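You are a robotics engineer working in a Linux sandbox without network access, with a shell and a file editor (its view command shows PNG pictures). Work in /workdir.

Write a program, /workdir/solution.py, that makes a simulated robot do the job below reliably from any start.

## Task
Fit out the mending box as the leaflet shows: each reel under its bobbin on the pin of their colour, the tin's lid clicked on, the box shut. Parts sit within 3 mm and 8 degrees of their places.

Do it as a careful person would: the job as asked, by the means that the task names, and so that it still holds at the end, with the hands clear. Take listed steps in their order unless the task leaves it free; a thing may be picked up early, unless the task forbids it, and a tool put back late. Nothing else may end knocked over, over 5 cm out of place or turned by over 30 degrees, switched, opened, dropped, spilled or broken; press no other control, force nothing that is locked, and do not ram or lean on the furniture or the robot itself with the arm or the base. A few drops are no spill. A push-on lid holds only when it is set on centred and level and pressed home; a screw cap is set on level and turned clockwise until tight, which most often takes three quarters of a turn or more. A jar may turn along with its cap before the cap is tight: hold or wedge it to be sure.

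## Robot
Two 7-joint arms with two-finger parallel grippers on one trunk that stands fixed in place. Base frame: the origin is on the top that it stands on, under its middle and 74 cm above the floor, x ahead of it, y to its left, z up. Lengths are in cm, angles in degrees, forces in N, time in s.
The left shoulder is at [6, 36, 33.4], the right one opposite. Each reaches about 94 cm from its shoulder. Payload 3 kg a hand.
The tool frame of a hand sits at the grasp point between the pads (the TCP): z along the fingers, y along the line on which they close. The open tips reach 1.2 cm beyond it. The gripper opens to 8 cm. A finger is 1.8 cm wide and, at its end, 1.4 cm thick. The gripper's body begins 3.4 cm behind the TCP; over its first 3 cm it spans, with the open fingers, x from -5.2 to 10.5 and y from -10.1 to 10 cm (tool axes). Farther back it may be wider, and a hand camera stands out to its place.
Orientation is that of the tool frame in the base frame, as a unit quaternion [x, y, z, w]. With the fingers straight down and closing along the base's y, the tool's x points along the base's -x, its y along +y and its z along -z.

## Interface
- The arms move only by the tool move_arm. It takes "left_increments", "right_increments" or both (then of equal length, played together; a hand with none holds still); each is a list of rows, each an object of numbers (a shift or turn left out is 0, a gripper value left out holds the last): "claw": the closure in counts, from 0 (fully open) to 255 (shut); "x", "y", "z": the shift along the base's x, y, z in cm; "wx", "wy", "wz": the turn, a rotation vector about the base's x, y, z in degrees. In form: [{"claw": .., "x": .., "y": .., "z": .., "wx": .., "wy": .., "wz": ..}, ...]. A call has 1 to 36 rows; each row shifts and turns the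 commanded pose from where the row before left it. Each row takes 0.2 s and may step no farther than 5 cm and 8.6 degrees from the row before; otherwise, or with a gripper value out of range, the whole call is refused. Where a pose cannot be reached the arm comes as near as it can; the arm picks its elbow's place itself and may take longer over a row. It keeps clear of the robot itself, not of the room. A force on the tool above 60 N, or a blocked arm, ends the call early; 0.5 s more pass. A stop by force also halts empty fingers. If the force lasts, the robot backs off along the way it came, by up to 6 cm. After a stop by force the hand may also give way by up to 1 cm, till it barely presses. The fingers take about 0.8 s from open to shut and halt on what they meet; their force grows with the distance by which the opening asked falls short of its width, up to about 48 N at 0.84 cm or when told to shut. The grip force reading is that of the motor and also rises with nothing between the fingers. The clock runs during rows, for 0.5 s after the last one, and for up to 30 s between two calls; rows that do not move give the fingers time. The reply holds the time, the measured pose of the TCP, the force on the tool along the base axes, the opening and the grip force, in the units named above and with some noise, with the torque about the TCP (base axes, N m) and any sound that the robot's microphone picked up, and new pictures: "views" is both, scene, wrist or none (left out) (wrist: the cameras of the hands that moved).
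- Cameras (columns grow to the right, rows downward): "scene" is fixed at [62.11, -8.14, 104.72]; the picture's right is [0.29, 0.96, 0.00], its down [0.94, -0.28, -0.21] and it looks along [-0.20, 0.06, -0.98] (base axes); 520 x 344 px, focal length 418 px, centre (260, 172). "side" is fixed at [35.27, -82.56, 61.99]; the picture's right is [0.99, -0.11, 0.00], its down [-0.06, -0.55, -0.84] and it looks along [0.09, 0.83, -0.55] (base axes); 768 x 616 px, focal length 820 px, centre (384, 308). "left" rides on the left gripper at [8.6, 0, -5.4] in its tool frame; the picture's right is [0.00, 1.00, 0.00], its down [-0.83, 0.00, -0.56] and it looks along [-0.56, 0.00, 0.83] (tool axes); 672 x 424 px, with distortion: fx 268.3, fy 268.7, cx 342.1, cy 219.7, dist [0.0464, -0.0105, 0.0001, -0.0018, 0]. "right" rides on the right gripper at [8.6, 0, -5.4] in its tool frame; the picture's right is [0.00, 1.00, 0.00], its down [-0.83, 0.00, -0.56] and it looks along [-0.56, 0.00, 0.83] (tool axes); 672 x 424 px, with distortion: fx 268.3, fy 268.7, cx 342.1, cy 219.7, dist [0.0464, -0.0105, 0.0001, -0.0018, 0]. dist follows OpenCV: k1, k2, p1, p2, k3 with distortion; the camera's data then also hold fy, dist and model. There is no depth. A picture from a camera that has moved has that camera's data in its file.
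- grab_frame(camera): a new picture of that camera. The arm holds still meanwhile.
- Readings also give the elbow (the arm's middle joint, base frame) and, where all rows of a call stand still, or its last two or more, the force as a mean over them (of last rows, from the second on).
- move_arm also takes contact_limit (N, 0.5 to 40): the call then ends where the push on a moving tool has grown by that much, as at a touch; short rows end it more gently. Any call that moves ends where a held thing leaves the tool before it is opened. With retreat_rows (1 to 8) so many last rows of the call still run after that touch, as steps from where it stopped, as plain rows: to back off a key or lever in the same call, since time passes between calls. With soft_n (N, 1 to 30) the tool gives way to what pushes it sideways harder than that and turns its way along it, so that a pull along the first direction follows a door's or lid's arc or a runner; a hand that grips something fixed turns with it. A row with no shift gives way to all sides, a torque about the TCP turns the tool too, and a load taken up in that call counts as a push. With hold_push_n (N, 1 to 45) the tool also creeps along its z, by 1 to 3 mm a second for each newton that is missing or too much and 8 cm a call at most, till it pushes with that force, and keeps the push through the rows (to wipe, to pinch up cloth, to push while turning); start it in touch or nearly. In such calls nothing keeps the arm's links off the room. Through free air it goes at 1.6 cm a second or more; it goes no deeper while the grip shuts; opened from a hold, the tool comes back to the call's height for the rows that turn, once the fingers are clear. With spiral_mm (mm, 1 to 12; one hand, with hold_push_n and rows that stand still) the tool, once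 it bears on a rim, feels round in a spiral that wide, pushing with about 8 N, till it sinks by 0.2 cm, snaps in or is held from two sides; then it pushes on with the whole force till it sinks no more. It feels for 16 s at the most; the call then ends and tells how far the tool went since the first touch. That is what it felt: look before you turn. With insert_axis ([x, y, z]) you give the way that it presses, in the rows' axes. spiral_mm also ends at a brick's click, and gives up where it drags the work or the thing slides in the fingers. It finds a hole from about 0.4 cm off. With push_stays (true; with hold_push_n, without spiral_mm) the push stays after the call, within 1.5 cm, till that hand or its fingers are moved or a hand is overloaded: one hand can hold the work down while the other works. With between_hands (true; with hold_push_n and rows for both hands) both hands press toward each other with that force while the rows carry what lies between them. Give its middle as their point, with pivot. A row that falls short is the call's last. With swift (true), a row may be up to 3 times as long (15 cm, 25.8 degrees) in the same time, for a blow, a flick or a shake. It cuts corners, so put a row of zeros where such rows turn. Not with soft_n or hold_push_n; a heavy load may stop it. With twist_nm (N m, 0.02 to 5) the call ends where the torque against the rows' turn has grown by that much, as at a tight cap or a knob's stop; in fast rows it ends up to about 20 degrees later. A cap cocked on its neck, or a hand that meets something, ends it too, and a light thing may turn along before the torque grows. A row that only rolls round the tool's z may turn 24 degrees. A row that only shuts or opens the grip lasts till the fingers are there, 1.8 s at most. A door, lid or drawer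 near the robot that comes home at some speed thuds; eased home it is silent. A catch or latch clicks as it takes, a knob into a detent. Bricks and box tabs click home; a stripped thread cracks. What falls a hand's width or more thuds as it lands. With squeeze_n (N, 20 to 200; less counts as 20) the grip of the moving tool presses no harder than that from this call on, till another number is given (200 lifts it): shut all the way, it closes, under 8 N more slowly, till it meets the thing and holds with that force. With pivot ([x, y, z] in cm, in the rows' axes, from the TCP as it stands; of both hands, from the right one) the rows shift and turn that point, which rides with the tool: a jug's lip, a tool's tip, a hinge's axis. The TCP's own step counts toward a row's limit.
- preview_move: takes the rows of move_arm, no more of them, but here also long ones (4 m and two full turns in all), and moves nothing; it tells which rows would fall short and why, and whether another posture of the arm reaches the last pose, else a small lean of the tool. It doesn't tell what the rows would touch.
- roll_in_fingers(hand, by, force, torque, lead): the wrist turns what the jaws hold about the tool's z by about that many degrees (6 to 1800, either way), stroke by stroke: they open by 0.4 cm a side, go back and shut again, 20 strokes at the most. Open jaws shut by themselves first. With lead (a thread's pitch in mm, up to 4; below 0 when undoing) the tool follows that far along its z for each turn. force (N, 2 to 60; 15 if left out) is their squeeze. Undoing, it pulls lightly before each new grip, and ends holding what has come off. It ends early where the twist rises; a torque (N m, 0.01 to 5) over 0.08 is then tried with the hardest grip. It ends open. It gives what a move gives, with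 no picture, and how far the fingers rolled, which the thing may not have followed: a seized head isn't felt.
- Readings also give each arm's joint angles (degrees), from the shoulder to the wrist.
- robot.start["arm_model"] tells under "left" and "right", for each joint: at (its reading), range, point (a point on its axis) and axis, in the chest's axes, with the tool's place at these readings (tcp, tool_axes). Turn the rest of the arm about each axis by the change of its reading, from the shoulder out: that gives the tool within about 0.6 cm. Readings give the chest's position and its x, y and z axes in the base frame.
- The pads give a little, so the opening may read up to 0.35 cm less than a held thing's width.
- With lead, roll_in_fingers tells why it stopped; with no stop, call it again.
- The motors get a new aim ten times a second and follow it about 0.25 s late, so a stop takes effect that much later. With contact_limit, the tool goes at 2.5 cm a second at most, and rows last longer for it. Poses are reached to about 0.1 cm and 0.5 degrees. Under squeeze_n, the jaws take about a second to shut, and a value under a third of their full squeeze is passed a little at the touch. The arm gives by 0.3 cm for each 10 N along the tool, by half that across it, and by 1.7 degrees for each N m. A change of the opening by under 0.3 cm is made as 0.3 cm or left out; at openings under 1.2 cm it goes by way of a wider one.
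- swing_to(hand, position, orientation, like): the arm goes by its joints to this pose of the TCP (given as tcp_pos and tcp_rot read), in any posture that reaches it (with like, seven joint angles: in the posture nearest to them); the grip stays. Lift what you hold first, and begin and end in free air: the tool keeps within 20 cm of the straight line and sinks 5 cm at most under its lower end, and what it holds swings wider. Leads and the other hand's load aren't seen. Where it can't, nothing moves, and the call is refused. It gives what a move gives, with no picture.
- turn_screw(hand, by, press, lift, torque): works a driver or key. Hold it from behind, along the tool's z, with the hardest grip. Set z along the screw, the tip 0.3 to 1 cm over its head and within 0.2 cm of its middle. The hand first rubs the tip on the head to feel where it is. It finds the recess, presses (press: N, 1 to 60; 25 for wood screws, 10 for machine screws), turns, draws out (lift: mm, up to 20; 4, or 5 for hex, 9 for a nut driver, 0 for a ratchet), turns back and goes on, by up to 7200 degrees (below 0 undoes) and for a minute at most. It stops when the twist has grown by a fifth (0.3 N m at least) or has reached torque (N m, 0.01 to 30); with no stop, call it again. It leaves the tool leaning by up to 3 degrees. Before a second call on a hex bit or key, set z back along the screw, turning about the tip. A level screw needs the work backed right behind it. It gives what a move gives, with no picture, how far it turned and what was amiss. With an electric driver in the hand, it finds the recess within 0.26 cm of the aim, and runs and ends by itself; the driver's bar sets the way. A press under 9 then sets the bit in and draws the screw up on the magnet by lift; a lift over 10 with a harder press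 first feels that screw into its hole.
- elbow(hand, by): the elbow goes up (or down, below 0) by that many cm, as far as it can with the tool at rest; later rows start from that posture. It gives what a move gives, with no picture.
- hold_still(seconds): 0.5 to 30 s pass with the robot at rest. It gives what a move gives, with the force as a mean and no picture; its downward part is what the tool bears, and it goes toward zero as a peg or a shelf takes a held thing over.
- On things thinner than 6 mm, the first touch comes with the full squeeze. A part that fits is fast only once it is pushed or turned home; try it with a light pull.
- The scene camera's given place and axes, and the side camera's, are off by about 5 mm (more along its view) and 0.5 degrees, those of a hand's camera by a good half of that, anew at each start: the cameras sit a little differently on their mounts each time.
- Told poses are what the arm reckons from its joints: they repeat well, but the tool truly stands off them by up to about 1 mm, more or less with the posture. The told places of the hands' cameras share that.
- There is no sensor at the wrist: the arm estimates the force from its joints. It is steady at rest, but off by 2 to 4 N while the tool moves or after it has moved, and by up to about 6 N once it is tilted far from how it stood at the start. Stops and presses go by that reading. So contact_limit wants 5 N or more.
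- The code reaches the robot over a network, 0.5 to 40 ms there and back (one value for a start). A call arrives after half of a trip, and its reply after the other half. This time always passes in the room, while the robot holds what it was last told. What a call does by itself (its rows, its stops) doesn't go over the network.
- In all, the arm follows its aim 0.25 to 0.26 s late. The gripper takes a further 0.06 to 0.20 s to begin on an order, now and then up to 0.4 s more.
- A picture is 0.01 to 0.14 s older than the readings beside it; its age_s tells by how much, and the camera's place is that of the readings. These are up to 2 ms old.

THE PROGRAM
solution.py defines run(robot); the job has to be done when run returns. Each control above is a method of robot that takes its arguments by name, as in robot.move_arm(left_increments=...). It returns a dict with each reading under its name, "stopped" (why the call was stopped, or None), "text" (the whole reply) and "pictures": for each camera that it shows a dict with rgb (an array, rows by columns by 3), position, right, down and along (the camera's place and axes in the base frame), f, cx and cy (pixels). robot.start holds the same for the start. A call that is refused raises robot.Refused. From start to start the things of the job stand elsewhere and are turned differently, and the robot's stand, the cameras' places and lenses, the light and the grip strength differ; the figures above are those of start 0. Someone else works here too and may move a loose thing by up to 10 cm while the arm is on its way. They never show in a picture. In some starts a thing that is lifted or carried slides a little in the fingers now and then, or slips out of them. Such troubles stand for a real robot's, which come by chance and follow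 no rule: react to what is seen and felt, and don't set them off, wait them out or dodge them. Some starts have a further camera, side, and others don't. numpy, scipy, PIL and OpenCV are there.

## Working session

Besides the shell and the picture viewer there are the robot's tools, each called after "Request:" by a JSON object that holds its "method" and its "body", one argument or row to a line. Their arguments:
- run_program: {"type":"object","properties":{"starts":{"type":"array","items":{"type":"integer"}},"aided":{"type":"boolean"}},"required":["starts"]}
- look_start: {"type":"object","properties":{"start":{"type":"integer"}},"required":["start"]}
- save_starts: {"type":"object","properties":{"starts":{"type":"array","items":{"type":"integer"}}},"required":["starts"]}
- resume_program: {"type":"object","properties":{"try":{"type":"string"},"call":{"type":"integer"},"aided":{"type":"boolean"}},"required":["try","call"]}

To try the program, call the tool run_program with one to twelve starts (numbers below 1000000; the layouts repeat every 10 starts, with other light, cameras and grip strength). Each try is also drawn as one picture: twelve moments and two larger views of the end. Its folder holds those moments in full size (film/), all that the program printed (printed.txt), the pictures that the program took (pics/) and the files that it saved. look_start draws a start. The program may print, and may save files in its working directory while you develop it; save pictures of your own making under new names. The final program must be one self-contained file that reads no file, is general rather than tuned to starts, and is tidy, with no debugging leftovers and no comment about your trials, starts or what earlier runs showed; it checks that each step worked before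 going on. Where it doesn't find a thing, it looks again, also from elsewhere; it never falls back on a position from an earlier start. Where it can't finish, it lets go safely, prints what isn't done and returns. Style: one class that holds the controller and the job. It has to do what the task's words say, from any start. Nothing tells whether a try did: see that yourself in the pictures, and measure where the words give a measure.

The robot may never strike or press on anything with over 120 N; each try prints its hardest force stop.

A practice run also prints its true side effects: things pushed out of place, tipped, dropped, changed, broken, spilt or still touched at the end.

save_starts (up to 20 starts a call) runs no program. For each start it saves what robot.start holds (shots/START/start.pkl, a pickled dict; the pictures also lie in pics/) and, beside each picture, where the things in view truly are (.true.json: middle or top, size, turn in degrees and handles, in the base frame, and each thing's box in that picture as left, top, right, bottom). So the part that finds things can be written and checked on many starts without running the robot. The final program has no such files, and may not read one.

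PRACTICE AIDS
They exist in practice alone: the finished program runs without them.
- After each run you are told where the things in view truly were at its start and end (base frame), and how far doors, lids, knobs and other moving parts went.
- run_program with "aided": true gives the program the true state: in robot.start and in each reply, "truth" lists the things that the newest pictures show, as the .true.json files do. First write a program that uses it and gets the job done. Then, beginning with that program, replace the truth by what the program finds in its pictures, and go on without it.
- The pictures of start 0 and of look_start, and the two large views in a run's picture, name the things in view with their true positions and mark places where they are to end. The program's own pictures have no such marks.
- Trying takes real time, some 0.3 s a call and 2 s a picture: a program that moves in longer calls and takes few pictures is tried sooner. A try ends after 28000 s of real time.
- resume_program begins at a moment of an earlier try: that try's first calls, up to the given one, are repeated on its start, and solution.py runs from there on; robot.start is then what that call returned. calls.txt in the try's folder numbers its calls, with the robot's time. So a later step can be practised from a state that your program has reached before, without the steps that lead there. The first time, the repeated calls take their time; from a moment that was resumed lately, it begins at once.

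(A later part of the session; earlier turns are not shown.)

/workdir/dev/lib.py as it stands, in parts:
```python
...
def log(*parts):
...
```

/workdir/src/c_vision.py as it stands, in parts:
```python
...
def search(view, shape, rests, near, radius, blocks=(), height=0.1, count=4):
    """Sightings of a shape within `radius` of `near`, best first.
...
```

```bash
cd /workdir; grep -n "" runs/015_start2/log.txt | awk -F'[][]' '{v=substr($2,2)+0; if (v>=98 && v<=146) print}' | cut -c1-220 | grep -v settle | head -120
```

```text
215:[v98]   seek yellow bobbin 0.51 e0.57 c0.89 [2.64 1.48 0.5 ] yaw -38.2 axis [0. 0.] tilt 0.00
216:[v98]   grasp worth 0.48 drawback 0.90 open 3.50 tilt 0.00 in hand 0.00 [0.   0.   1.65]
217:[v99]   locate e0.61 c0.72 [-0.    0.01  0.  ] yaw 0.0 axis [0. 0.] still 0.44
218:[v100]   low 120 e0.61 c0.71 [-0.01  0.03  0.04] yaw 0.0 axis [0. 0.]
220:[v100]   gripped 2.45 20.70 [-0.08  0.   -1.64]
221:[v101]   in hand e0.33 c0.55 [-0.08 -0.   -1.64] yaw 50.0 axis [ 0. -0.] | e0.32 c0.30 [-0.05 -0.03 -1.64] yaw 50.0 axis [ 0. -0.]
222:[v101]   place yaw -143.27 4.78
223:[v102]   in hand e0.35 c0.29 [-0.05 -0.03 -1.64] yaw 50.0 axis [ 0. -0.]
224:[v102]   track box 457 e0.62 c0.50 [-0.41 -0.07 -0.01] yaw 0.6 axis [0. 0.]
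225:[v103]   in hand e0.34 c0.29 [-0.05 -0.03 -1.64] yaw 50.0 axis [ 0. -0.]
227:[v103]   NOTE 521.50 {'stopped in row 8 (left hand)': 'the force on the tool changed by as much'} [-0.4, -0.4, 0.7]
228:[v103]   inserted [-0.07  0.07 -0.02] [-0.4, -0.4, 0.7] 2.43
229:[v104]   in hand e0.34 c0.28 [-0.05 -0.03 -1.64] yaw 50.0 axis [ 0. -0.]
230:[v105]   track box 444 e0.60 c0.67 [-0.01  0.04 -0.01] yaw -0.0 axis [0. 0.]
231:[v105]   result 86 e0.53 c0.92 [-0.02  0.07 -0.01] yaw 0.0 axis [0.1 0.1]
232:[v105] == green bobbin 523.60
233:[v105]   grasp worth 4.77 drawback 0.00 open 3.50 tilt 0.00 in hand 0.00 [0.   0.   1.35]
234:[v106]   locate e0.50 c0.94 [-0.06 -0.11  0.01] yaw 0.0 axis [0. 0.] still 0.42
235:[v107]   low 128 e0.66 c0.99 [0.02 0.01 0.04] yaw 0.0 axis [0. 0.]
237:[v107]   gripped 2.03 21.40 [ 0.01  0.   -1.31]
238:[v108]   in hand e0.66 c0.99 [ 0.01  0.   -1.31] yaw 90.0 axis [-0.1  0. ] | e0.68 c0.99 [ 0.02  0.   -1.32] yaw 90.0 axis [-0.1 -0. ]
239:[v108]   place yaw -163.87 4.71
240:[v108] TROUBLE DROPPED
241:[v108] == green bobbin 537.60
242:[v112]   track box 3516 e0.48 c0.79 [0.02 0.06 0.02] yaw -0.1 axis [0. 0.]
243:[v116]   seek green bobbin 0.35 e0.39 c0.89 [7.6  1.97 0.54] yaw -38.2 axis [0. 0.] tilt 0.00
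244:[v116]   drag [1.3  0.01 0.  ] [ 0.   -0.4   1.82] 2.52
245:[v116]   NOTE 606.50 {'stopped in row 6 (left hand)': 'the force on the tool changed by as much'} [-1.0, 0.5, -0.3]
246:[v116]   dragged [ 1.25 -0.11 -0.08] [-0.2, 0.1, 6.8]
247:[v120]   seek green bobbin 0.25 e0.36 c0.70 [8.88 1.81 0.54] yaw -177.4 axis [-3.3  5.5] tilt 6.36
248:[v124]   seek green bobbin 0.48 e0.53 c0.91 [8.86 1.92 0.55] yaw -38.2 axis [0. 0.] tilt 0.00
249:[v124]   drag [-1.3  -0.01  0.  ] [0.   0.   1.81] 1.76
250:[v124]   NOTE 703.20 {'stopped in row 6 (left hand)': 'the force on the tool changed by as much'} [0.2, 0.0, 0.0]
251:[v124]   dragged [-1.23 -0.2  -0.1 ] [1.2, 2.1, 8.7]
252:[v128]   seek green bobbin 0.32 e0.41 c0.79 [7.61 1.79 0.54] yaw -38.2 axis [0. 0.] tilt 0.00
253:[v128]   grasp worth 0.67 drawback 0.90 open 3.50 tilt 0.00 in hand 0.00 [0.   0.   1.65]
254:[v129]   locate e0.58 c0.58 [ 0.01 -0.01 -0.  ] yaw 0.0 axis [0. 0.] still 0.33
255:[v130]   low 92 e0.68 c0.28 [0.01 0.01 0.02] yaw 0.0 axis [0. 0.]
257:[v130]   gripped 1.99 21.90 [ 0.03  0.   -1.65]
258:[v131]   in hand e0.62 c0.08 [ 0.03 -0.   -1.65] yaw 50.0 axis [-0. -0.] | e0.63 c0.23 [ 0.05 -0.01 -1.66] yaw 50.0 axis [ 0. -0.]
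259:[v131]   place yaw -143.75 4.75
260:[v132]   in hand e0.48 c0.92 [ 0.05 -0.01 -1.66] yaw 50.0 axis [ 0. -0.]
261:[v132]   track box 538 e0.59 c0.42 [-0.08 -0.05 -0.01] yaw 0.1 axis [0. 0.]
262:[v133]   in hand e0.46 c0.92 [ 0.05 -0.   -1.66] yaw 50.0 axis [ 0. -0.]
264:[v133]   NOTE 764.60 {'stopped in row 8 (left hand)': 'the force on the tool changed by as much'} [0.1, 0.2, 0.4]
265:[v133]   inserted [-0.07  0.07 -0.03] [0.1, 0.2, 0.4] 1.99
266:[v134]   in hand e0.49 c0.92 [ 0.05 -0.   -1.66] yaw 50.0 axis [ 0. -0.]
267:[v135]   track box 519 e0.62 c0.37 [-0.   -0.01 -0.  ] yaw -0.0 axis [0. 0.]
268:[v135]   result 101 e0.49 c0.98 [ 0.07 -0.01  0.03] yaw 0.0 axis [0.2 1.2]
269:[v135] == blue bobbin 767.00
270:[v135]   grasp worth 4.79 drawback 0.00 open 3.50 tilt 0.00 in hand 0.00 [0.   0.   1.35]
271:[v136]   locate e0.63 c0.98 [-0.01 -0.11  0.01] yaw 0.0 axis [0. 0.] still 0.50
272:[v137]   low 128 e0.67 c0.98 [0.01 0.05 0.1 ] yaw 0.0 axis [0. 0.]
274:[v137]   gripped 1.99 21.60 [-0.06  0.   -1.31]
275:[v138]   in hand e0.62 c1.00 [-0.05  0.   -1.31] yaw 100.0 axis [-0.1 -0. ] | e0.63 c1.00 [-0.04  0.   -1.32] yaw 100.0 axis [-0.1 -0. ]
276:[v138]   place yaw -173.84 4.68
277:[v139]   in hand e0.55 c0.92 [-0.04  0.   -1.32] yaw 100.0 axis [-0.1 -0. ]
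278:[v139]   track box 395 e0.55 c0.64 [0.02 0.04 0.02] yaw -0.0 axis [0. 0.]
279:[v140]   in hand e0.55 c0.92 [-0.04  0.   -1.32] yaw 100.0 axis [-0.1 -0. ]
281:[v140]   NOTE 784.10 {'stopped in row 8 (left hand)': 'the force on the tool changed by as much'} [-0.4, 0.1, 1.1]
282:[v140]   inserted [ 0.02  0.05 -0.03] [-0.4, 0.1, 1.1] 1.99
283:[v141]   in hand e0.48 c0.94 [-0.04  0.   -1.32] yaw 100.0 axis [-0.1 -0. ]
284:[v142]   track box 377 e0.57 c0.70 [-0.02 -0.01 -0.  ] yaw -0.0 axis [0. 0.]
285:[v142]   result 102 e0.55 c0.94 [ 0.04 -0.04  0.04] yaw 0.0 axis [0.7 0.2]
286:[v142] == thimble 786.80
287:[v142]   grasp worth 4.76 drawback 0.00 open 3.25 tilt 0.00 in hand 0.00 [0.   0.   1.85]
288:[v143]   locate e0.51 c1.00 [-0.02 -0.11  0.  ] yaw 0.0 axis [0. 0.] still 0.52
289:[v144]   low 83 e0.44 c0.57 [0.04 0.02 0.07] yaw 0.0 axis [0. 0.]
291:[v144]   gripped 1.81 21.80 [-0.09  0.   -1.83]
292:[v145]   in hand e0.33 c0.47 [-0.09  0.   -1.83] yaw 130.0 axis [-0.2  0. ] | e0.33 c0.47 [-0.09  0.01 -1.82] yaw 130.0 axis [-0.2  0. ]
293:[v145]   place yaw -178.83 2.85
294:[v146]   in hand e0.30 c0.11 [-0.09  0.01 -1.82] yaw 130.0 axis [-0.2  0. ]
295:[v146]   track box 574 e0.55 c0.62 [ 0.04 -0.01 -0.  ] yaw 0.0 axis [0. 0.]
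296:[v146]   NOTE 803.40 {'stopped in row 10 (left hand)': 'the force on the tool changed by as much'} [-0.1, 0.1, 0.0]
297:[v146]   place yaw -178.84 2.86
```

```bash
cd /workdir; cat src/b_shapes.py
```

```text
# ------------------------------------------------------------------ models

# Range of hue, range of saturation and least brightness. A pixel may have several names.
# Steel has no brightness of its own: it only has to stand out from its ground.
COLOURS = {
    "red": (-20, 14, 0.38, 1, 0.12), "orange": (13, 45, 0.4, 1, 0.3), "yellow": (40, 72, 0.42, 1, 0.2),
    "green": (95, 165, 0.25, 1, 0.1), "teal": (160, 203, 0.2, 1, 0.12), "blue": (202, 245, 0.38, 1, 0.12),
    "purple": (275, 352, 0.22, 1, 0.14), "wood": (20, 66, 0.12, 0.72, 0.18), "cream": (25, 85, 0.1, 0.58, 0.25),
    "brown": (2, 42, 0.25, 1, 0.08), "ply": (22, 55, 0.26, 0.72, 0.15), "pale": (0, 360, 0, 0.42, 0.45),
    "steel": (0, 360, 0, 0.3, None),
}
BIT = {name: 1 << i for i, name in enumerate(COLOURS)}


# An edge is a run of rows: point, tangent, the normals of its two faces, and
# whether it is a crease (1) or shows only where it forms the silhouette (0).
def edge_rows(points, tangent, one, other, crease):
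    parts = [np.broadcast_to(unit(v), points.shape) for v in (tangent, one, other)]
    return np.hstack([points, *parts, np.full((len(points), 1), float(crease))])


def straight(a, b, one=UP, other=UP, step=0.6):
    a, b = np.array(a, float), np.array(b, float)
    count = max(3, int(np.linalg.norm(b - a) / step))
    return edge_rows(a + (np.arange(count)[:, None] + 0.5) / count * (b - a), b - a, one, other, 1)


def radials(count, phase=0.0):
    angles = (np.arange(count) + phase) * 2 * np.pi / count
    return np.c_[np.cos(angles), np.sin(angles), np.zeros(count)]


def hoop(x, y, z, radius, one=(0, 1), other=(0, 1), crease=1):
    """A level circle; its faces' normals are given as (outward, upward)."""
    out = radials(int(16 + 16 * radius))
    return edge_rows([x, y, z] + radius * out, np.cross(UP, out),
                     one[0] * out + one[1] * UP, other[0] * out + other[1] * UP, crease)


def border(half_x, half_y, z, one=(0, 1), other=(0, 1)):
    """A level rectangle; its faces' normals are given as (outward, upward)."""
    runs = []
    for out in radials(4):
        ends = [(out + side * np.cross(UP, out)) * [half_x, half_y, 0] + z * UP for side in (-1, 1)]
        runs.append(straight(*ends, one[0] * out + one[1] * UP, other[0] * out + other[1] * UP))
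    return np.vstack(runs)


# A patch of colour is a run of rows: point, normal and the colour's bit.
def patch(points, normal, colour):
    bits = sum(BIT[name] for name in colour.split())
    return np.c_[points, np.broadcast_to(normal, points.shape), np.full(len(points), bits)]


def disc(x, y, z, radius, colour):
    return patch([x, y, z] + 0.7 * radius * radials(8), UP, colour)


def make_shape(edges, patches, blocks, key, symmetry):
    """`key` is the colour that a search starts from; `symmetry` is 0 for round things."""
    edges, patches = np.vstack(edges), np.vstack(patches)
    low, high = edges[:, :3].min(0), edges[:, :3].max(0)
    anchor = patches[patches[:, 6].astype(int) & BIT[key] > 0, :3].mean(0)
    return Record(edges=edges, patches=patches, blocks=blocks, key=BIT[key], anchor=anchor,
                  symmetry=symmetry, middle=(low + high) / 2, half=(high - low) / 2, height=high[2])


def turned(key, profile, drums):
    """A round thing from its profile, foot to top: (radius, height, crease, colour up to the next)."""
    corners = np.array([p[:2] for p in profile], float)
    runs = np.diff(corners, axis=0)
    normals = unit(runs[:, ::-1] * [1, -1])
    edges, patches = [], []
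    for i, (radius, z, crease, colour) in enumerate(profile):
        before, after = normals[max(i - 1, 0)], normals[min(i, len(runs) - 1)]
        if radius > 0:
            edges.append(hoop(0, 0, z, radius, before, after, crease))
        if i == len(runs):
            break
        length = np.linalg.norm(runs[i])
        if abs(after[0]) > 0.3 and length > 0.3:
            out = radials(72)
            faces = [after[0] * radials(72, side) + after[1] * UP for side in (-0.5, 0.5)]
            for share in np.linspace(0, 1, int(length / 0.25) + 2)[1:-1]:
                r, h = corners[i] + share * runs[i]
                edges.append(edge_rows(r * out + h * UP, runs[i][0] * out + runs[i][1] * UP, *faces, 0))
        if colour:
            for k, share in enumerate(np.linspace(0, 1, int(length / 0.7) + 3)[1:-1]):
                r, h = corners[i] + share * runs[i]
                out = radials(12, k / 2)
                patches.append(patch(r * out + h * UP, after[0] * out + after[1] * UP, colour))
    return make_shape(edges, patches, [drum(0, 0, *d) for d in drums], key, 0)


def reel_shape(colour):
    return turned(colour, [(0.4, 0, 1, "wood"), (1.25, 0, 1, ""), (1.25, 0.3, 0, ""), (1.19, 0.3, 1, colour),
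                           (1.19, 3.3, 0, ""), (1.25, 3.3, 1, ""), (1.24, 3.6, 1, "wood"), (0.4, 3.6, 1, "")],
                  [(0, 3.6, 1.22)])


def bobbin_shape(colour):
    return turned(colour, [(0.3, 0, 1, ""), (0.45, 0, 1, colour), (0.9, 0, 1, ""), (1.04, 0.03, 1, colour),
                           (1.04, 1.2, 1, ""), (0.9, 1.23, 1, colour), (0.45, 1.23, 1, ""), (0.3, 1.23, 1, "")],
                  [(0, 1.2, 1.05)])


def divider_shape(half, notches, notch_z):
    """A board 3 cm high and 0.4 cm thick, with notches from its middle to the height notch_z."""
    edges, patches = [], []
    for side in (-1, 1):
        y, face, end = 0.2 * side, (0, side, 0), (side, 0, 0)
        for z, way in ((0, -UP), (3, UP)):
            gaps = [x + d for x in notches for d in (-0.35, 0.35)] if z == notch_z else []
            stops = [0.1 - half, *gaps, half - 0.1]
            for a, b in zip(stops[::2], stops[1::2]):
                edges.append(straight((a, y, z), (b, y, z), way, face, 0.4))
        for x in (-half, half):
            edges.append(straight((x, y, 0.3), (x, y, 2.7), face, (x, 0, 0), 0.3))
        for x in notches:
            for d in (-0.23, 0.23):
                edges.append(straight((x + d, y, 1.5), (x + d, y, 0.3 + 0.8 * notch_z), face, face, 0.3))
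        patches.append(patch(grid(span(half - 0.5, 1.3), [y], [1, 2.4]), face, "ply cream"))
        patches.append(patch(grid([half * side], [0], [1.5]), end, "ply"))
    patches.append(patch(grid(span(half - 0.5, 2.6), [0], [3]), UP, "ply pale"))
    return make_shape(edges, patches, [brick(0, 0, 0, 3, half, 0.2)], "ply", 180)


def lid_shape():
    knob = turned("wood", [(1.5, 4.25, 1, "wood"), (1.5, 5.31, 1, ""), (1.2, 5.6, 1, "wood pale"), (0, 5.6, 0, "")],
                  [(3.15, 5.31, 1.5)])
    edges = [border(12.8, 8.3, 3.15, other=(1, 0)), border(12.8, 8.3, 0, (1, 0), (0, -1)), knob.edges]
    top = patch(grid([-11.8, -8, -4.5, 4.5, 8, 11.8], [-7.3, -3.5, 3.5, 7.3], [3.15]), UP, "brown")
    return make_shape(edges, [top, top, knob.patches], [brick(0, 0, 0, 3.15, 12.8, 8.3)] + knob.blocks, "wood", 180)


# The box's frame is in the middle of its floor, with the pins on the side of +y.
PINS = {"red": -9.9, "yellow": -6.3, "green": 6.3, "blue": 9.9}
SEATS = {"purple": (-8.1, 2.41), "teal": (0.0, 2.41), "orange": (8.1, 2.51)}
ROW = 3.85
PEG_X, WAX_X, CROSSING_X = -1.8, 1.7, 4.0
PIN_TOP, LIP_TOP, WALL_TOP, BOX_FOOT = 4.9, 3.4, 2.7, -0.52


def box_shape():
    edges = [border(12, 7.5, 0.02), border(12, 7.5, WALL_TOP, (-1, 0), (-1, 0)), border(12, 7.5, LIP_TOP),
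             border(12.22, 7.72, LIP_TOP), border(12.8, 8.3, WALL_TOP)]
    patches = [patch(grid([-10.5, -5.5, -2, 2, 5.5, 10.5], [0.8], [0]), UP, "pale")]
    blocks = [drum(PEG_X, ROW, 0, 1.4, 0.6), drum(WAX_X, ROW, 0, 0.5, 1.57)]
    edges += [hoop(WAX_X, ROW, 0.49, r) for r in (1.41, 1.57)]
    for colour, x in PINS.items():
        edges.append(hoop(x, ROW, 0.02, 1.545))
        patches.append(disc(x, ROW, 0.02, 1.545, colour))
        blocks.append(drum(x, ROW, 0, PIN_TOP, 0.35))
    for colour, (x, radius) in SEATS.items():
        edges += [hoop(x, -ROW, 0.495, r) for r in (radius, radius - 0.14)]
        patches.append(disc(x, -ROW, 0.5, radius, colour))
        blocks.append(drum(x, -ROW, 0, 0.5, radius))
    for side in (-1, 1):
        blocks += [brick(12.4 * side, 0, BOX_FOOT, WALL_TOP, 0.4, 8.3), brick(12.17 * side, 0, 0, LIP_TOP, 0.17, 7.85),
                   brick(0, 7.9 * side, BOX_FOOT, WALL_TOP, 12.8, 0.4), brick(0, 7.67 * side, 0, LIP_TOP, 12.35, 0.17)]
        for d in (-0.46, 0.46):
            blocks.append(brick(11.75 * side, d, 0, 2.4, 0.25, 0.23))
            blocks += [brick(x + d, 7.25 * side, 0, 2.4, 0.23, 0.25) for x in (-CROSSING_X, CROSSING_X)]
    return make_shape(edges, patches, blocks, "teal", 360)


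BOX = box_shape()
BOX_LID = lid_shape()
DIVIDER_FEET = [brick(x, y, 0, 0.8, 0.7, 0.25) for x in (-5.5, 5.5) for y in (-0.5, 0.5)]
THIMBLE = turned("steel", [(0.78, 0, 1, ""), (0.92, 0, 1, ""), (0.97, 0.65, 1, ""), (0.93, 1.6, 1, ""),
                           (0.86, 2.01, 1, "steel"), (0, 2.3, 0, "")], [(0, 2.05, 0.92)])
WAX = turned("cream", [(0, 0, 0, "pale"), (1.1, 0, 1, ""), (1.25, 0.13, 1, "cream"), (1.25, 1.61, 1, ""),
                       (1.07, 1.8, 1, "pale"), (0, 1.8, 0, "")], [(0.1, 1.65, 1.25), (0, 1.8, 1.07)])
CUSHION = turned("purple", [(0, 0, 0, "wood"), (2.0, 0, 0, ""), (2.11, 0.08, 1, "wood"), (2.09, 1.41, 1, ""),
                            (2.15, 1.85, 0, "purple"), (2.08, 2.3, 0, "purple"), (1.85, 2.8, 0, "purple"),
                            (1.15, 3.3, 0, "purple"), (0, 3.5, 0, "")], [(0, 2.2, 2.12), (0, 2.8, 1.8), (0, 3.3, 1.1)])
TIN = turned("teal", [(0, 0, 0, "teal"), (2.0, 0, 0, ""), (2.1, 0.12, 1, "teal"), (2.1, 1.65, 1, ""),
                      (1.95, 1.66, 0, ""), (1.95, 2.23, 1, ""), (1.81, 2.31, 1, ""), (1.45, 2.35, 0, "pale"),
                      (0.95, 2.35, 0, ""), (0.55, 2.35, 1, "pale"), (0.25, 2.35, 0, "")],
             [(0, 1.65, 2.1), (0, 2.25, 1.95)])
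TAPE = turned("orange", [(0, 0, 0, "orange"), (2.0, 0, 1, ""), (2.2, 0.22, 1, "orange"), (2.2, 1.62, 1, ""),
                         (2.0, 1.81, 1, "orange"), (0.7, 1.83, 1, "pale"), (0, 1.83, 0, "")],
              [(0.2, 1.65, 2.2), (0, 1.8, 2.0)])
TIN_LID = turned("teal", [(0, 0, 0, "teal"), (2.28, 0, 1, "teal"), (2.28, 0.85, 0, ""), (2.18, 1.02, 1, "teal"),
                          (0, 1.02, 0, "")], [(0, 0.95, 2.28)])


# The hand's frame is at the grasp point, z up the fingers, x the way that its camera looks.
FINGER_TIP = 1.2


def finger_blocks(width):
    blocks = []
    for side in (-1, 1):
        shank = brick(0, 0, -1.3, 1.3, 1.15, 0.5)
        shank.pose = frame(0, side * (width / 2 + 1.6), 1.6, lean=(-36 * side, 0, 0))
        blocks += [brick(0, side * (width / 2 + 0.7), -FINGER_TIP, 0.8, 1.2, 0.7), shank]
    return blocks


def finger_points(width):
    """Points on the outsides of the fingers."""
    profile = [(0, -1.2), (0.45, -1.2), (0.9, -1.2), (1.35, -1.2), (1.38, -0.7), (1.4, -0.2), (1.45, 0.2),
               (1.55, 0.6), (1.75, 1.0), (2.0, 1.4), (2.2, 1.8), (2.45, 2.2), (2.6, 2.8), (2.65, 3.4)]
    return np.array([(x, side * (width / 2 + y), z) for y, z in profile for side in (-1, 1) for x in span(0.95, 0.5)])


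PALM_POINTS = np.vstack([grid(span(2.4, 0.6), span(10, 0.6), [3.4]), grid([3, 4, 5.2], span(2.4, 0.8), [4]),
                         grid([-3.2, 3.2], span(10.4, 2), [6, 10]), grid([-10.5, -9.2, -8, -6.8], span(2.2, 1.1), [4.2]),
                         grid([-12.2], span(2.2, 1.1), [7, 9]), grid([-5, 5], [-5, 5], [16, 22, 28])])
# The lines between the black pads and the white fingers, with the hand fully open.
PAD_LINES = np.vstack([straight(a, b, step=0.1) for y in (-4.77, 4.77) for a, b in
                       (((-1.139, y, 0.5), (-1.139, y, -0.6)), ((-1.0, y, 0.669), (0.7, y, 0.669)))])


def make_grip(pose, width, drawback, squared=None):
    """The hand's pose in a thing's frame, before and after the pads square the thing.

    A grip whose drawback is under 1 lets the thing go straight into the box.
    """
    return Record(pose=pose, squared=pose if squared is None else squared, width=width, drawback=drawback)


def board_grips(thing):
    """Grips on a divider's faces, from above or below, and across its width; anywhere from its middle to an end."""
    x, _, z = thing.grip
    grips, end = [], 1.3 - thing.shape.half[0]
    for yaw, place in grid([0, 180], [x, x + 2, *np.linspace(x, end, 4)[1:]]):
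        at, drawback = frame(z=1.5, yaw=yaw) @ frame(place), 0.8 * np.sqrt(abs(place - x))
        for flip, roll in grid([0, 180], span(45, 15)):
            squared = at @ frame(lean=(flip, 0, 0)) @ frame(z=z - 1.5)
            pose = squared @ frame(z=-0.6, lean=(roll, 0, 0)) @ frame(z=0.6)
            grips.append(make_grip(pose, thing.width, drawback + abs(roll) / 14 + flip / 90, squared))
        for side, roll, bite in grid([-90, 90], span(24, 3), [0.3, 0.55, 0.9]):
            lift = frame(z=FINGER_TIP + 0.2 - 1.5 * np.sin(np.radians(abs(roll))) - bite)
            pose, squared = (at @ frame(lean=(side + share * roll, 0, 0)) @ lift for share in (1, abs(roll) > 8))
            grips.append(make_grip(pose, 3.0, 4.5 + drawback / 2 + abs(roll) / 10 - 2.5 * bite, squared))
    return grips


def round_grips(thing):
    """Grips on a round thing: from above, aslant if it does not stand upright, and by its two ends."""
    shape, yaws = thing.shape, range(0, 360, 10)
    grips = [make_grip(frame(z=thing.grip[2] + lift, yaw=yaw), thing.width, 3 * lift) for yaw, lift in grid(yaws, [0, 0.3])]
    pitches = [pitch for pitch in range(-180, 180, 5) if abs(pitch) > 5 and tilt_of(thing.pose) > 5]
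    for yaw, pitch, lift in grid(yaws, pitches, [0.3, 0.6, 0.9]):
        pose = frame(z=shape.blocks[0].pose[2, 3], yaw=yaw, lean=(0, pitch, 0)) @ frame(z=lift)
        grips.append(make_grip(pose, thing.width, 1 + abs(pitch) / 20 + lift))
    for yaw, lift in grid(yaws, [0.4, 1.1]):
        grips.append(make_grip(frame(*shape.middle, yaw, (90, 0, 0)) @ frame(z=lift), shape.height, 7 + lift))
    return grips


def grips_on(thing):
    if thing.shape is BOX_LID:
        return [make_grip(frame(*thing.grip, yaw), thing.width, 0) for yaw in (-90, 90)]
    return board_grips(thing) if thing.board else round_grips(thing)


def kit():
    """The things to fit, in the leaflet's order.

    home: its pose in the box. grip: the usual grasp point in its own frame. entry: how far above
    its home it first meets what guides it. snug: from how far above its home it may be pushed.
    """
    def thing(name, shape, home, grip, width, entry, snug):
        return Record(name=name, shape=shape, home=home, grip=grip, width=width, entry=entry, snug=snug,
                      board="divider" in name, two_faced=any(word in name for word in ("reel", "bobbin", "wax", "tin's")),
                      pose=None, berth=None, lost=True, done=False)

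    def seat(colour, z=0.02):
        return frame(SEATS[colour][0], -ROW, z)

    long, short = divider_shape(11.95, [-CROSSING_X, CROSSING_X], 3), divider_shape(7.45, [0], 0)
    return [
        thing("long divider", long, frame(), (0, 0, 2.6), 0.4, LIP_TOP, 1.8),
        *[thing(f"{which} short divider", short, frame(x, yaw=90), (-1.7, 0, 2.6), 0.4, LIP_TOP, 1.8)
          for which, x in (("first", -CROSSING_X), ("second", CROSSING_X))],
        *[thing(f"{colour} reel", reel_shape(colour), frame(x, ROW, 0.02), (0, 0, 3.0), 2.5, PIN_TOP, 0)
          for colour, x in PINS.items()],
        *[thing(f"{colour} bobbin", bobbin_shape(colour), frame(x, ROW, 3.62), (0, 0, 1.35), 2.1, PIN_TOP - 3.6, 0)
          for colour, x in PINS.items()],
        thing("thimble", THIMBLE, frame(PEG_X, ROW), (0, 0, 1.85), 1.85, 1.4, 0),
        thing("wax cake", WAX, frame(WAX_X, ROW, 0.02), (0, 0, 1.9), 2.5, 0.5, 0),
        thing("pincushion", CUSHION, seat("purple"), (0, 0, 1.9), 4.3, 0.5, 0),
        thing("button tin", TIN, seat("teal"), (0, 0, 1.9), 4.2, 0.5, 0),
        thing("tape measure", TAPE, seat("orange"), (0, 0, 1.9), 4.4, 0.5, 0),
        thing("tin's lid", TIN_LID, seat("teal", 1.64), (0, 0, 1.35), 4.57, 0.75, 0.45),
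        thing("box's lid", BOX_LID, frame(z=WALL_TOP), (0, 0, 4.75), 3.0, LIP_TOP - WALL_TOP, 0.45)]
```

```bash
cd /workdir; for s in 4 5 6; do echo "#### $s"; grep -E "==|seek|drag|TROUBLE|grasp worth" runs/015_start$s/log.txt | grep -v "drawback 0.00 open .... tilt 0.00.*xxxx" | awk '/DROPPED/{p=1} p' | cut -c1-140 | grep -v "grasp worth 4" | head -70; done
```

```text
#### 4
[v43] TROUBLE DROPPED
[v43] == green reel 206.90
[v51]   seek green reel 0.63 e0.64 c0.99 [32.15  6.14  0.08] yaw -41.8 axis [0. 0.] tilt 0.00
[v58] == blue reel 263.70
[v65] == red bobbin 285.10
[v67] TROUBLE it is not between the fingers
[v67] == red bobbin 292.00
[v75]   seek red bobbin 0.68 e0.69 c0.97 [30.3   4.76 -0.01] yaw -41.8 axis [0. 0.] tilt 0.00
[v82] == yellow bobbin 346.30
[v85] TROUBLE DROPPED
[v85] == yellow bobbin 362.00
[v93]   seek yellow bobbin 0.51 e0.63 c0.81 [-0.6   5.55  0.48] yaw -41.8 axis [0. 0.] tilt 0.00
[v93]   drag [0.92 0.92 0.  ] [0.8  0.4  1.81] 2.03
[v93]   dragged [ 0.83  0.79 -0.  ] [-3.5, -3.6, 9.5]
[v97]   seek yellow bobbin 0.52 e0.59 c0.89 [0.16 6.36 0.52] yaw -41.8 axis [0. 0.] tilt 0.00
[v97]   drag [-0.92 -0.92  0.  ] [-0.4   0.    1.82] -0.39
[v97]   dragged [-0.83 -0.94 -0.02] [0.4, 2.3, 6.6]
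[v101]   seek yellow bobbin 0.51 e0.63 c0.81 [-0.67  5.44  0.49] yaw -41.8 axis [0. 0.] tilt 0.00
[v101]   drag [-0.92  0.92  0.  ] [0.   0.4  1.82] 0.17
[v105]   seek yellow bobbin 0.51 e0.65 c0.78 [-0.68  5.43  0.5 ] yaw -41.8 axis [0. 0.] tilt 0.00
[v105]   grasp worth -10.20 drawback 0.00 open 3.50 tilt 0.00 in hand 0.00 [0.   0.   1.35]
[v106] TROUBLE the fingers met something on their way down
[v106] == yellow bobbin 534.60
[v114]   seek yellow bobbin 0.51 e0.66 c0.78 [-0.68  5.43  0.5 ] yaw -41.8 axis [0. 0.] tilt 0.00
[v114]   drag [-0.92  0.92  0.  ] [0.   0.4  1.81] 0.19
[v114]   dragged [-0.9   0.85 -0.01] [2.7, -0.3, 6.8]
[v118]   seek yellow bobbin 0.53 e0.60 c0.88 [-1.58  6.29  0.54] yaw -41.8 axis [0. 0.] tilt 0.00
[v118]   drag [ 2.1  -0.01  0.  ] [0.4  0.   1.82] 2.42
[v118]   dragged [ 2.   -0.02 -0.06] [-2.0, -4.0, 5.8]
[v122]   seek yellow bobbin 0.51 e0.58 c0.88 [0.52 6.31 0.5 ] yaw -41.8 axis [0. 0.] tilt 0.00
[v122]   drag [-0.92 -0.92  0.  ] [0.8  0.4  1.81] 2.19
[v122]   dragged [-0.9  -0.99 -0.02] [-1.1, 3.1, 9.6]
[v126]   seek yellow bobbin 0.50 e0.63 c0.79 [-0.31  5.31  0.5 ] yaw -41.8 axis [0. 0.] tilt 0.00
[v126]   grasp worth -11.35 drawback 0.00 open 3.50 tilt 0.00 in hand 0.00 [0.   0.   1.35]
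[v127] TROUBLE the fingers met something on their way down
[v127] == yellow bobbin 722.40
[v135]   seek yellow bobbin 0.48 e0.62 c0.77 [-0.36  5.41  0.49] yaw -41.8 axis [0. 0.] tilt 0.00
[v135]   drag [0.92 0.92 0.  ] [0.8  0.4  1.82] 2.71
[v135]   dragged [ 0.86  0.9  -0.01] [-2.1, -2.9, 6.5]
[v139]   seek yellow bobbin 0.51 e0.57 c0.89 [0.42 6.17 0.52] yaw -41.8 axis [0. 0.] tilt 0.00
[v139]   drag [-2.1  0.   0. ] [0.   0.   1.81] 2.00
[v139]   dragged [-1.98 -0.14 -0.  ] [1.8, 1.9, 8.0]
[v143]   seek yellow bobbin 0.57 e0.66 c0.86 [-1.6   6.05  0.49] yaw -41.8 axis [0. 0.] tilt 0.00
[v143]   drag [ 2.1 -0.   0. ] [0.   0.   1.81] 2.22
[v143]   dragged [ 1.93 -0.02  0.02] [-5.6, -5.5, 8.2]
[v147]   seek yellow bobbin 0.50 e0.58 c0.88 [0.26 6.04 0.52] yaw -41.8 axis [0. 0.] tilt 0.00
[v147]   grasp worth -10.88 drawback 0.90 open 3.50 tilt 0.00 in hand 0.00 [0.   0.   1.65]
[v154] == green bobbin 936.90
[v161] == blue bobbin 957.00
[v168] == thimble 977.20
[v171] TROUBLE DROPPED
[v171] == thimble 990.20
[v179]   seek thimble 0.46 e0.46 c1.00 [13.98 -8.2   0.09] yaw -41.8 axis [0. 0.] tilt 0.00
[v186] == wax cake 1064.10
[v193] == pincushion 1086.90
[v200] == button tin 1110.50
[v207] == tape measure 1136.70
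[v214] == tin's lid 1160.80
[v225] == box's lid 1205.00
#### 5
[v36] TROUBLE DROPPED
[v36] == yellow reel 185.40
[v44]   seek yellow reel 0.41 e0.53 c0.77 [9.03 5.68 0.57] yaw -42.7 axis [0. 0.] tilt 0.00
[v44]   grasp worth -0.73 drawback 0.00 open 3.10 tilt 0.00 in hand 0.00 [0. 0. 3.]
[v51] == green reel 263.40
[v58] == blue reel 287.50
[v61] TROUBLE DROPPED
[v61] == blue reel 299.40
[v69]   seek blue reel 0.65 e0.65 c1.00 [16.7   3.94  1.3 ] yaw -105.2 axis [ 75.2 -14.8] tilt 89.47
[v69]   grasp worth -3.30 drawback 8.10 open 5.00 tilt 0.67 in hand 90.00 [ 0.  -1.1  1.8]
[v77]   seek blue reel 0.58 e0.59 c0.99 [ 10.96 -12.39   1.3 ] yaw -82.3 axis [ 58.5 -31.5] tilt 89.70
[v77]   grasp worth 0.53 drawback 4.10 open 3.90 tilt 39.71 in hand 50.00 [-0.3  -0.35  2.19]
[v85]   seek blue reel 0.62 e0.63 c0.98 [ 12.21 -14.27   0.09] yaw -42.7 axis [0. 0.] tilt 0.00
[v92] == red bobbin 484.40
[v99] == yellow bobbin 505.20
[v102] TROUBLE DROPPED
[v102] == yellow bobbin 519.00
[v110]   seek yellow bobbin 0.54 e0.65 c0.83 [32.37  0.77  0.  ] yaw -42.7 axis [0. 0.] tilt 0.00
[v117] == green bobbin 571.30
[v120] TROUBLE DROPPED
[v120] == green bobbin 584.00
[v128]   seek green bobbin 0.35 e0.44 c0.81 [8.38 1.96 0.52] yaw -42.7 axis [0. 0.] tilt 0.00
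[v128]   drag [-3. -0.  0.] [0.8  0.4  1.81] 2.53
[v128]   dragged [-2.83 -0.16 -0.03] [1.8, 1.3, 5.8]
[v132]   seek green bobbin 0.28 e0.37 c0.77 [5.5  1.68 0.51] yaw -42.7 axis [0. 0.] tilt 0.00
[v132]   drag [3. 0. 0.] [0.4  0.4  1.81] 1.74
[v132]   dragged [ 2.97 -0.08  0.01] [-1.9, -1.0, 8.9]
[v136]   seek green bobbin 0.35 e0.45 c0.78 [8.44 1.62 0.55] yaw -42.7 axis [0. 0.] tilt 0.00
[v136]   drag [-3. -0.  0.] [0.4  0.8  1.81] 2.12
[v136]   dragged [-2.87 -0.11 -0.02] [1.6, 3.8, 9.8]
[v140]   seek green bobbin 0.27 e0.36 c0.75 [5.69 1.77 0.5 ] yaw -42.7 axis [0. 0.] tilt 0.00
[v144]   seek green bobbin 0.41 e0.46 c0.90 [5.56 1.72 0.59] yaw -91.9 axis [8.1 4.1] tilt 9.16
[v144]   grasp worth -8.85 drawback 0.90 open 3.50 tilt 9.16 in hand 0.00 [0.   0.   1.65]
[v145] TROUBLE it is no longer where it was
[v145] == green bobbin 864.60
[v153]   seek green bobbin 0.35 e0.43 c0.81 [5.73 1.73 0.5 ] yaw -42.7 axis [0. 0.] tilt 0.00
[v153]   drag [ 4.8 -0.1  0. ] [ 0.   -0.4   1.82] -9.22
[v157]   seek green bobbin 0.33 e0.42 c0.80 [5.68 1.57 0.51] yaw 132.8 axis [2.2 9.6] tilt 9.83
[v157]   drag [-1.52 -1.45  0.  ] [0.   0.   1.96] -7.36
[v157]   dragged [-1.33 -1.47 -0.15] [-0.5, 5.4, 7.3]
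[v161]   seek green bobbin 0.16 e0.29 c0.57 [4.53 0.33 0.51] yaw -42.7 axis [0. 0.] tilt 0.00
[v165]   seek green bobbin 0.14 e0.26 c0.52 [4.44 0.01 0.85] yaw -139.8 axis [ 6.9 17.4] tilt 18.76
[v169]   seek green bobbin 0.18 e0.24 c0.88 [4.64 2.83 1.5 ] yaw -21.4 axis [-21.4 -68.6] tilt 89.72
[v173]   seek green bobbin 0.32 e0.38 c1.00 [5.31 2.23 2.43] yaw -78.7 axis [-20.7  22.5] tilt 31.36
[v173]   drag [ 2.07 -2.17  0.  ] [ 0.   -0.4   2.24] 3.30
[v177]   seek green bobbin 0.18 e0.32 c0.56 [4.58 0.32 0.47] yaw -42.7 axis [0. 0.] tilt 0.00
[v181]   seek green bobbin 0.17 e0.29 c0.56 [4.01 0.29 1.02] yaw -51.0 axis [29.3  4.3] tilt 29.64
[v185]   seek green bobbin 0.13 e0.27 c0.89 [4.25 2.87 1.51] yaw -68.2 axis [-31.1  16. ] tilt 35.81
[v189]   seek green bobbin 0.31 e0.39 c1.00 [5.03 2.42 2.24] yaw 25.6 axis [-21.6  23.8] tilt 33.06
[v189]   grasp worth -9.59 drawback 0.00 open 3.50 tilt 33.06 in hand 0.00 [0.   0.   1.35]
[v190] TROUBLE it is no longer where it was
[v190] == green bobbin 1310.70
[v198]   seek green bobbin 0.35 e0.44 c0.78 [4.54 0.31 0.52] yaw -42.7 axis [0. 0.] tilt 0.00
[v198]   drag [-1.3   0.08  0.  ] [0.8  0.8  1.81] 2.20
[v198]   dragged [-1.08  0.01 -0.01] [3.1, 4.0, 7.9]
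[v202]   seek green bobbin 0.29 e0.36 c0.79 [3.22 0.09 0.61] yaw 101.6 axis [10.1 12.5] tilt 16.21
[v202]   drag [-0.08 -1.3   0.  ] [0.   0.   2.05] -8.35
[v206]   seek green bobbin 0.34 e0.40 c0.86 [3.29 0.25 0.57] yaw -15.6 axis [7.  5.2] tilt 8.76
[v206]   drag [-1.39  1.57  0.  ] [0.   0.   1.94] -7.24
[v210]   seek green bobbin 0.26 e0.36 c0.71 [3.29 0.16 0.59] yaw 39.1 axis [8.3 8.7] tilt 12.05
[v214]   seek green bobbin 0.44 e0.50 c0.87 [3.42 0.32 0.52] yaw -42.7 axis [0. 0.] tilt 0.00
[v214]   grasp worth -8.43 drawback 0.00 open 3.50 tilt 0.00 in hand 0.00 [0.   0.   1.35]
[v215] TROUBLE it is no longer where it was
[v215] == green bobbin 1566.60
[v223]   seek green bobbin 0.28 e0.39 c0.72 [3.44 0.33 0.53] yaw -42.7 axis [0. 0.] tilt 0.00
[v223]   drag [ 2.99 -0.19  0.  ] [0.4  0.8  1.82] 2.53
[v223]   dragged [ 2.91 -0.27 -0.01] [-1.5, 0.3, 6.5]
[v227]   seek green bobbin 0.39 e0.47 c0.83 [6.34 0.19 0.5 ] yaw -42.7 axis [0. 0.] tilt 0.00
[v227]   drag [0.08 1.3  0.  ] [ 0.4  -0.8   1.81] -7.39
[v231]   seek green bobbin 0.37 e0.47 c0.80 [6.3  0.11 0.47] yaw -42.7 axis [0. 0.] tilt 0.00
#### 6
[v29] TROUBLE DROPPED
[v29] == red reel 161.00
[v37]   seek red reel 0.58 e0.60 c0.98 [9.04 5.59 0.57] yaw -42.0 axis [0. 0.] tilt 0.00
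[v37]   grasp worth -1.01 drawback 0.00 open 3.10 tilt 0.00 in hand 0.00 [0. 0. 3.]
[v38] TROUBLE the fingers met something on their way down
[v38] == red reel 213.80
[v46]   seek red reel 0.57 e0.60 c0.96 [9.11 5.54 0.59] yaw -42.0 axis [0. 0.] tilt 0.00
[v46]   grasp worth -2.51 drawback 0.00 open 3.10 tilt 0.00 in hand 0.00 [0. 0. 3.]
[v53] == yellow reel 267.80
[v60] == green reel 291.90
[v67] == blue reel 315.90
[v74] == red bobbin 337.50
[v81] == yellow bobbin 359.20
[v88] == green bobbin 382.90
[v95] == blue bobbin 402.80
[v102] == thimble 424.40
[v109] == wax cake 446.60
[v112] TROUBLE DROPPED
[v112] == wax cake 461.40
[v120]   seek wax cake 0.43 e0.50 c0.87 [14.46 -1.65  0.38] yaw -111.7 axis [12.9  1.9] tilt 13.00
[v121] TROUBLE it is no longer where it was
[v121] == wax cake 519.00
[v129]   seek wax cake 0.44 e0.62 c0.72 [13.82 -1.87  1.34] yaw 104.3 axis [75.9 14.1] tilt 89.95
[v129]   grasp worth -2.11 drawback 3.90 open 3.90 tilt 49.95 in hand 40.00 [0.   0.58 1.56]
[v137]   seek wax cake 0.73 e0.73 c1.00 [29.64 -0.09  0.11] yaw -42.0 axis [0. 0.] tilt 0.00
[v144] == pincushion 655.20
[v147] TROUBLE DROPPED
[v147] == pincushion 670.20
[v155]   seek pincushion 0.38 e0.45 c0.85 [-0.43 -4.99  2.64] yaw -178.1 axis [-1.8 86.1] tilt 86.51
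[v155]   drag [-1.49 -1.48  0.  ] [0.   0.   3.35] 4.78
[v155]   dragged [-1.32 -1.51 -0.19] [0.6, 1.9, 8.0]
[v159]   seek pincushion 0.41 e0.47 c0.86 [-0.14 -5.04  2.59] yaw 179.7 axis [ 0.2 86.9] tilt 86.90
[v159]   grasp worth -8.29 drawback 8.10 open 3.90 tilt 3.10 in hand 90.00 [0.   1.1  1.65]
[v167]   seek pincushion 0.56 e0.60 c0.94 [ 10.97 -12.13   2.08] yaw 118.1 axis [ 59.6 -30.3] tilt 87.61
[v167]   grasp worth 0.34 drawback 3.65 open 5.70 tilt 52.63 in hand 35.00 [0.45 0.26 1.84]
[v175]   seek pincushion 0.70 e0.74 c0.95 [ 11.83 -13.64   0.21] yaw -42.0 axis [0. 0.] tilt 0.00
[v182] == button tin 915.60
[v189] == tape measure 938.10
[v196] == tin's lid 960.60
[v207] == box's lid 1008.40
```

```bash
cd /workdir; cat > dev/t15.py <<'E'
import glob,re,collections
d=collections.defaultdict(list)
for f in sorted(glob.glob('runs/01[2-5]_start*/log.txt')):
    name=None
    for l in open(f):
        m=re.search(r'== (.*) [\d.]+$',l)
        if m: name=m.group(1).split()[-1] if 'lid' not in m.group(1) else m.group(1)
        m=re.search(r'grasp worth \S+ drawback (\S+) open (\S+)',l)
        if m: db=float(m.group(1))
        m=re.search(r'gripped (\S+)',l)
        if m: d[name,db>1].append(float(m.group(1)))
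for k in sorted(d):
    v=sorted(d[k]); print(k,len(v),v[:3],v[len(v)//2],v[-4:])
E
python3 dev/t15.py; cat dev/x_drops.py dev/x_round.py; cat dev/t14.py; grep -n "v6[5-7]\]" runs/015_start4/log.txt | cut -c1-200
```

```text
_work, _play = MendingBox.work_on, MendingBox.play
_DROP = Record(armed=False, dice=None)


def _playing(self, rows, **options):
    if _DROP.armed and self.held and len(rows) > 9 and not options:
        _DROP.armed = False
        n = min(len(rows), 32)
        at = int(_DROP.dice.integers(int(0.3 * n), n))
        rows = rows[:at + 4]
        rows[at]["claw"] = self.claw(self.width + 0.6)
        thing, self.held = self.held, None
        _play(self, rows, **options)
        self.aim = self.hand
        thing.pose, thing.lost = frame(*self.hand[:2, 3], self.mat[2, 3]), True
        raise RuntimeError("DROPPED")
    return _play(self, rows, **options)


def _working(self, thing):
    if _DROP.dice is None:
        _DROP.dice = np.random.default_rng(int(self.robot.start["pictures"]["left"]["rgb"].sum()))
    _DROP.armed = _DROP.dice.random() < CHANCE(thing)
    if CHANCE(thing) >= 0:
        _work(self, thing)


MendingBox.work_on, MendingBox.play = _working, _playing
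CHANCE = lambda thing: 0 if thing.board else 0.3
exec(open('/workdir/dev/lib.py').read())
for d,i,name in (('012_start27',17,'long divider'),('012_start27',21,'long divider'),('011_start6',28,'long divider'),('012_start28',23,'first short divider'),('012_start28',46,'first short divider'),('012_start28',53,'first short divider'),('011_start0',37,'second short divider')):
    K=load_run('runs/'+d);j=offline(K[i]);t=j.T[name];t.lost=False;t0=time.time()
    P=j.grasp_plans(t,[]);b=max(P,key=lambda p:p.worth)
    print(d,i,(inverse(j.mat)@t.pose)[:3,3],round(tilt_of(t.pose)),len(P),'worth %.1f db %.1f tilt %.0f'%(b.worth,b.drawback,tilt_of(b.hand)),b.pose[:3,3],round(tilt_of(b.pose)),b.free,round(time.time()-t0,1))
    if not any(p.free for p in P):
        s=j.way_out(t,P);t.pose=frame(*s)@t.pose;b=max(j.grasp_plans(t,[]),key=lambda p:p.worth)
        print('   shift',s@j.mat[:3,:3],'worth %.1f db %.1f tilt %.0f'%(b.worth,b.drawback,tilt_of(b.hand)),b.pose[:3,3],b.free,round(time.time()-t0,1))
170:[v65]   track box 420 e0.60 c0.70 [ 0.01 -0.01 -0.02] yaw -0.0 axis [0. 0.]
171:[v65]   result 100 e0.67 c0.93 [ 0.1  -0.    0.01] yaw -0.0 axis [ 0.1 -0.1]
172:[v65] == red bobbin 285.10
173:[v65]   grasp worth 4.79 drawback 0.00 open 3.50 tilt 0.00 in hand 0.00 [0.   0.   1.35]
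174:[v66]   locate e0.67 c1.00 [-0.03 -0.    0.01] yaw 0.0 axis [0. 0.] still 0.65
175:[v67]   low 128 e0.02 c0.00 [ 0.01 -0.    0.03] yaw -0.2 axis [-0.2  1.8]
176:[v67] TROUBLE it is not between the fingers
177:[v67] == red bobbin 292.00Traceback (most recent call last):
  File "/workdir/dev/t15.py", line 12, in <module>
    for k in sorted(d):
             ~~~~~~^^^
TypeError: '<' not supported between instances of 'NoneType' and 'str'
```

```bash
cd /workdir; sed -i 's/for k in sorted(d):/for k in sorted(d,key=str):/' dev/t15.py; python3 dev/t15.py; cat dev/lib.py | head -80
```

```text
("box's lid", False) 17 [2.92, 2.93, 2.93] 2.95 [2.98, 3.0, 3.0, 3.01]
("tin's lid", False) 16 [4.37, 4.37, 4.37] 4.39 [4.4, 4.4, 4.41, 4.45]
('bobbin', False) 75 [1.97, 1.98, 1.98] 2.0 [2.04, 2.04, 2.45, 2.58]
('cake', False) 16 [2.37, 2.38, 2.38] 2.39 [2.4, 2.4, 2.41, 2.41]
('cake', True) 1 [2.37] 2.37 [2.37]
('divider', False) 100 [0.3, 0.3, 0.3] 0.33 [0.36, 0.36, 0.36, 0.36]
('divider', True) 18 [0.0, 0.3, 0.31] 2.89 [2.93, 2.93, 2.95, 3.29]
('measure', False) 15 [4.28, 4.28, 4.28] 4.29 [4.29, 4.29, 4.29, 4.3]
('pincushion', False) 16 [4.09, 4.1, 4.1] 4.11 [4.12, 4.14, 4.15, 4.16]
('pincushion', True) 2 [3.37, 4.11] 4.11 [3.37, 4.11]
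('reel', False) 79 [2.39, 2.39, 2.39] 2.44 [2.5, 2.5, 2.51, 2.52]
('reel', True) 6 [2.36, 2.38, 2.39] 2.39 [2.39, 2.39, 2.39, 3.57]
('thimble', False) 23 [1.78, 1.79, 1.79] 1.81 [1.82, 1.82, 1.82, 1.82]
('tin', False) 17 [4.03, 4.05, 4.05] 4.06 [4.08, 4.09, 4.09, 4.1]
('tin', True) 4 [4.07, 4.07, 4.1] 4.1 [4.07, 4.07, 4.1, 4.1]
(None, False) 3 [2.95, 2.96, 3.0] 2.96 [2.95, 2.96, 3.0]
import json,time,glob,pickle,sys
exec(''.join(open('/workdir/src/'+f).read() for f in sorted(__import__('os').listdir('/workdir/src')) if f.endswith('.py')))
np.set_printoptions(precision=2,suppress=True,linewidth=170)
def pic(p):
    c=json.load(open(p+'.json'));c['rgb']=cv2.imread(p+'.png')[...,::-1].copy();return c
def draw(view,items,sc=2):
    im=cv2.resize(view.image[...,::-1].clip(0,255).astype(np.uint8),None,fx=sc,fy=sc,interpolation=cv2.INTER_CUBIC)
    for it in items:
        sh,pose=it[:2];rows=outline(view,sh,pose,it[2] if len(it)>2 else ())
        for u,v in (project(view,carry(pose,rows[:,:3]))+.5)*sc-.5: cv2.circle(im,(int(u*16),int(v*16)),14,(255,0,255),-1,cv2.LINE_AA,4)
    return im
def true_box(s):
    L=[t for f in glob.glob(f'/workdir/shots/{s%10}/pics/*.true.json') for t in json.load(open(f))['things'] if t['name']=='long divider'][0]
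    return frame(*L['centre'][:2],L['foot_top_z'][0]+.52,L['yaw'])@frame(0,13)

def load_run(d):
    K=pickle.load(open(d+'/kept.pkl','rb'))
    fs=sorted(glob.glob(d+'/pics/*_left.png'))
    fs=fs[len(fs)-len(K):]
    for k,f in zip(K,fs): k['file']=f[:-4]
    return K
def kview(k):
    v=make_view(pic(k['file']),k['pose'],blocks_at(k['hand'],finger_blocks(k['width'])));v.hand=k['hand'];return v
def crop(view,shape,pose,blocks=(),half=70,size=420,over=True):
    u,v=project(view,carry(pose,shape.middle)).astype(int);sc=size//(2*half)
    im=draw(view,[(shape,pose,blocks)] if over else [],sc)
    im=cv2.copyMakeBorder(im,size,size,size,size,cv2.BORDER_CONSTANT)
    u=int(np.clip(u,0,671));v=int(np.clip(v,0,423))
    return im[size+v*sc-size//2:size+v*sc+size//2,size+u*sc-size//2:size+u*sc+size//2].copy()
def sheet(ims,cols,out):
    while len(ims)%cols: ims.append(np.zeros_like(ims[0]))
    cv2.imwrite(out,np.vstack([np.hstack(ims[i:i+cols]) for i in range(0,len(ims),cols)]))
TRUE={'pincushion':'pincushion','tape measure':'round tape measure','wax cake':'thread wax cake','button tin':'button tin','thimble':'thimble'}
for c in PINS: TRUE[c+' reel']=c+' cotton reel';TRUE[c+' bobbin']=c+' wound bobbin'
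def dropped(pattern):
    out=[]
    for d in sorted(glob.glob(pattern)):
        K=load_run(d);names=[]
        for k in K:
            if k.get('dropped') and k['dropped'] not in names: names.append(k['dropped'])
        for n in names:
            ks=[k for k in K if k.get('dropped')==n];tr=None
            for k in ks:
                T=k['truth'];T=T['things'] if isinstance(T,dict) else T
                tr=next((t for t in T or [] if t['name']==TRUE.get(n)),tr)
            out.append((d,n,ks,tr))
    return out

def log(*parts):
    out, parts = [], list(parts)
    while parts:
        p = parts.pop(0)
        if isinstance(p, list) and p and isinstance(p[0], Record):
            ref = parts.pop(0) if parts and getattr(parts[0], "shape", None) == (4, 4) else np.eye(4)
            for s in p:
                d = inverse(ref) @ s.pose
                out.append(f"e{s.edges:.2f} c{s.colours:.2f} n{s.seen} {d[:3, 3]} yaw {yaw_of(d):.0f}")
        else: out.append(f"{p:.2f}" if isinstance(p, float) else str(p))
    LOGGED.append(' '.join(out))
LOGGED=[]
def offline(k):
    """A job without a robot, in the state of a kept record."""
    j=MendingBox.__new__(MendingBox);j.things=kit();j.box=k['box'];j.mount=k['mount'];j.hand=j.aim=k['hand'];j.held=None;j.feet=k.get('feet',[])
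    st=pickle.load(open('/workdir/shots/0/start.pkl','rb'));j.robot=Record(start=st);j.reply=dict(left_gripper_width=k['width'])
    j.shoulders={s:np.array(st['arm_model'][s]['point'][0][:2]) for s in ('left','right')}
    j.lay_out_room(k['mat']@frame(z=-BOX_FOOT));j.T={t.name:t for t in j.things}
    for t in j.things: t.pose=k['poses'][t.name];t.lost=t.name in k['lost'];t.done=t.name in k['done']
    return j
```

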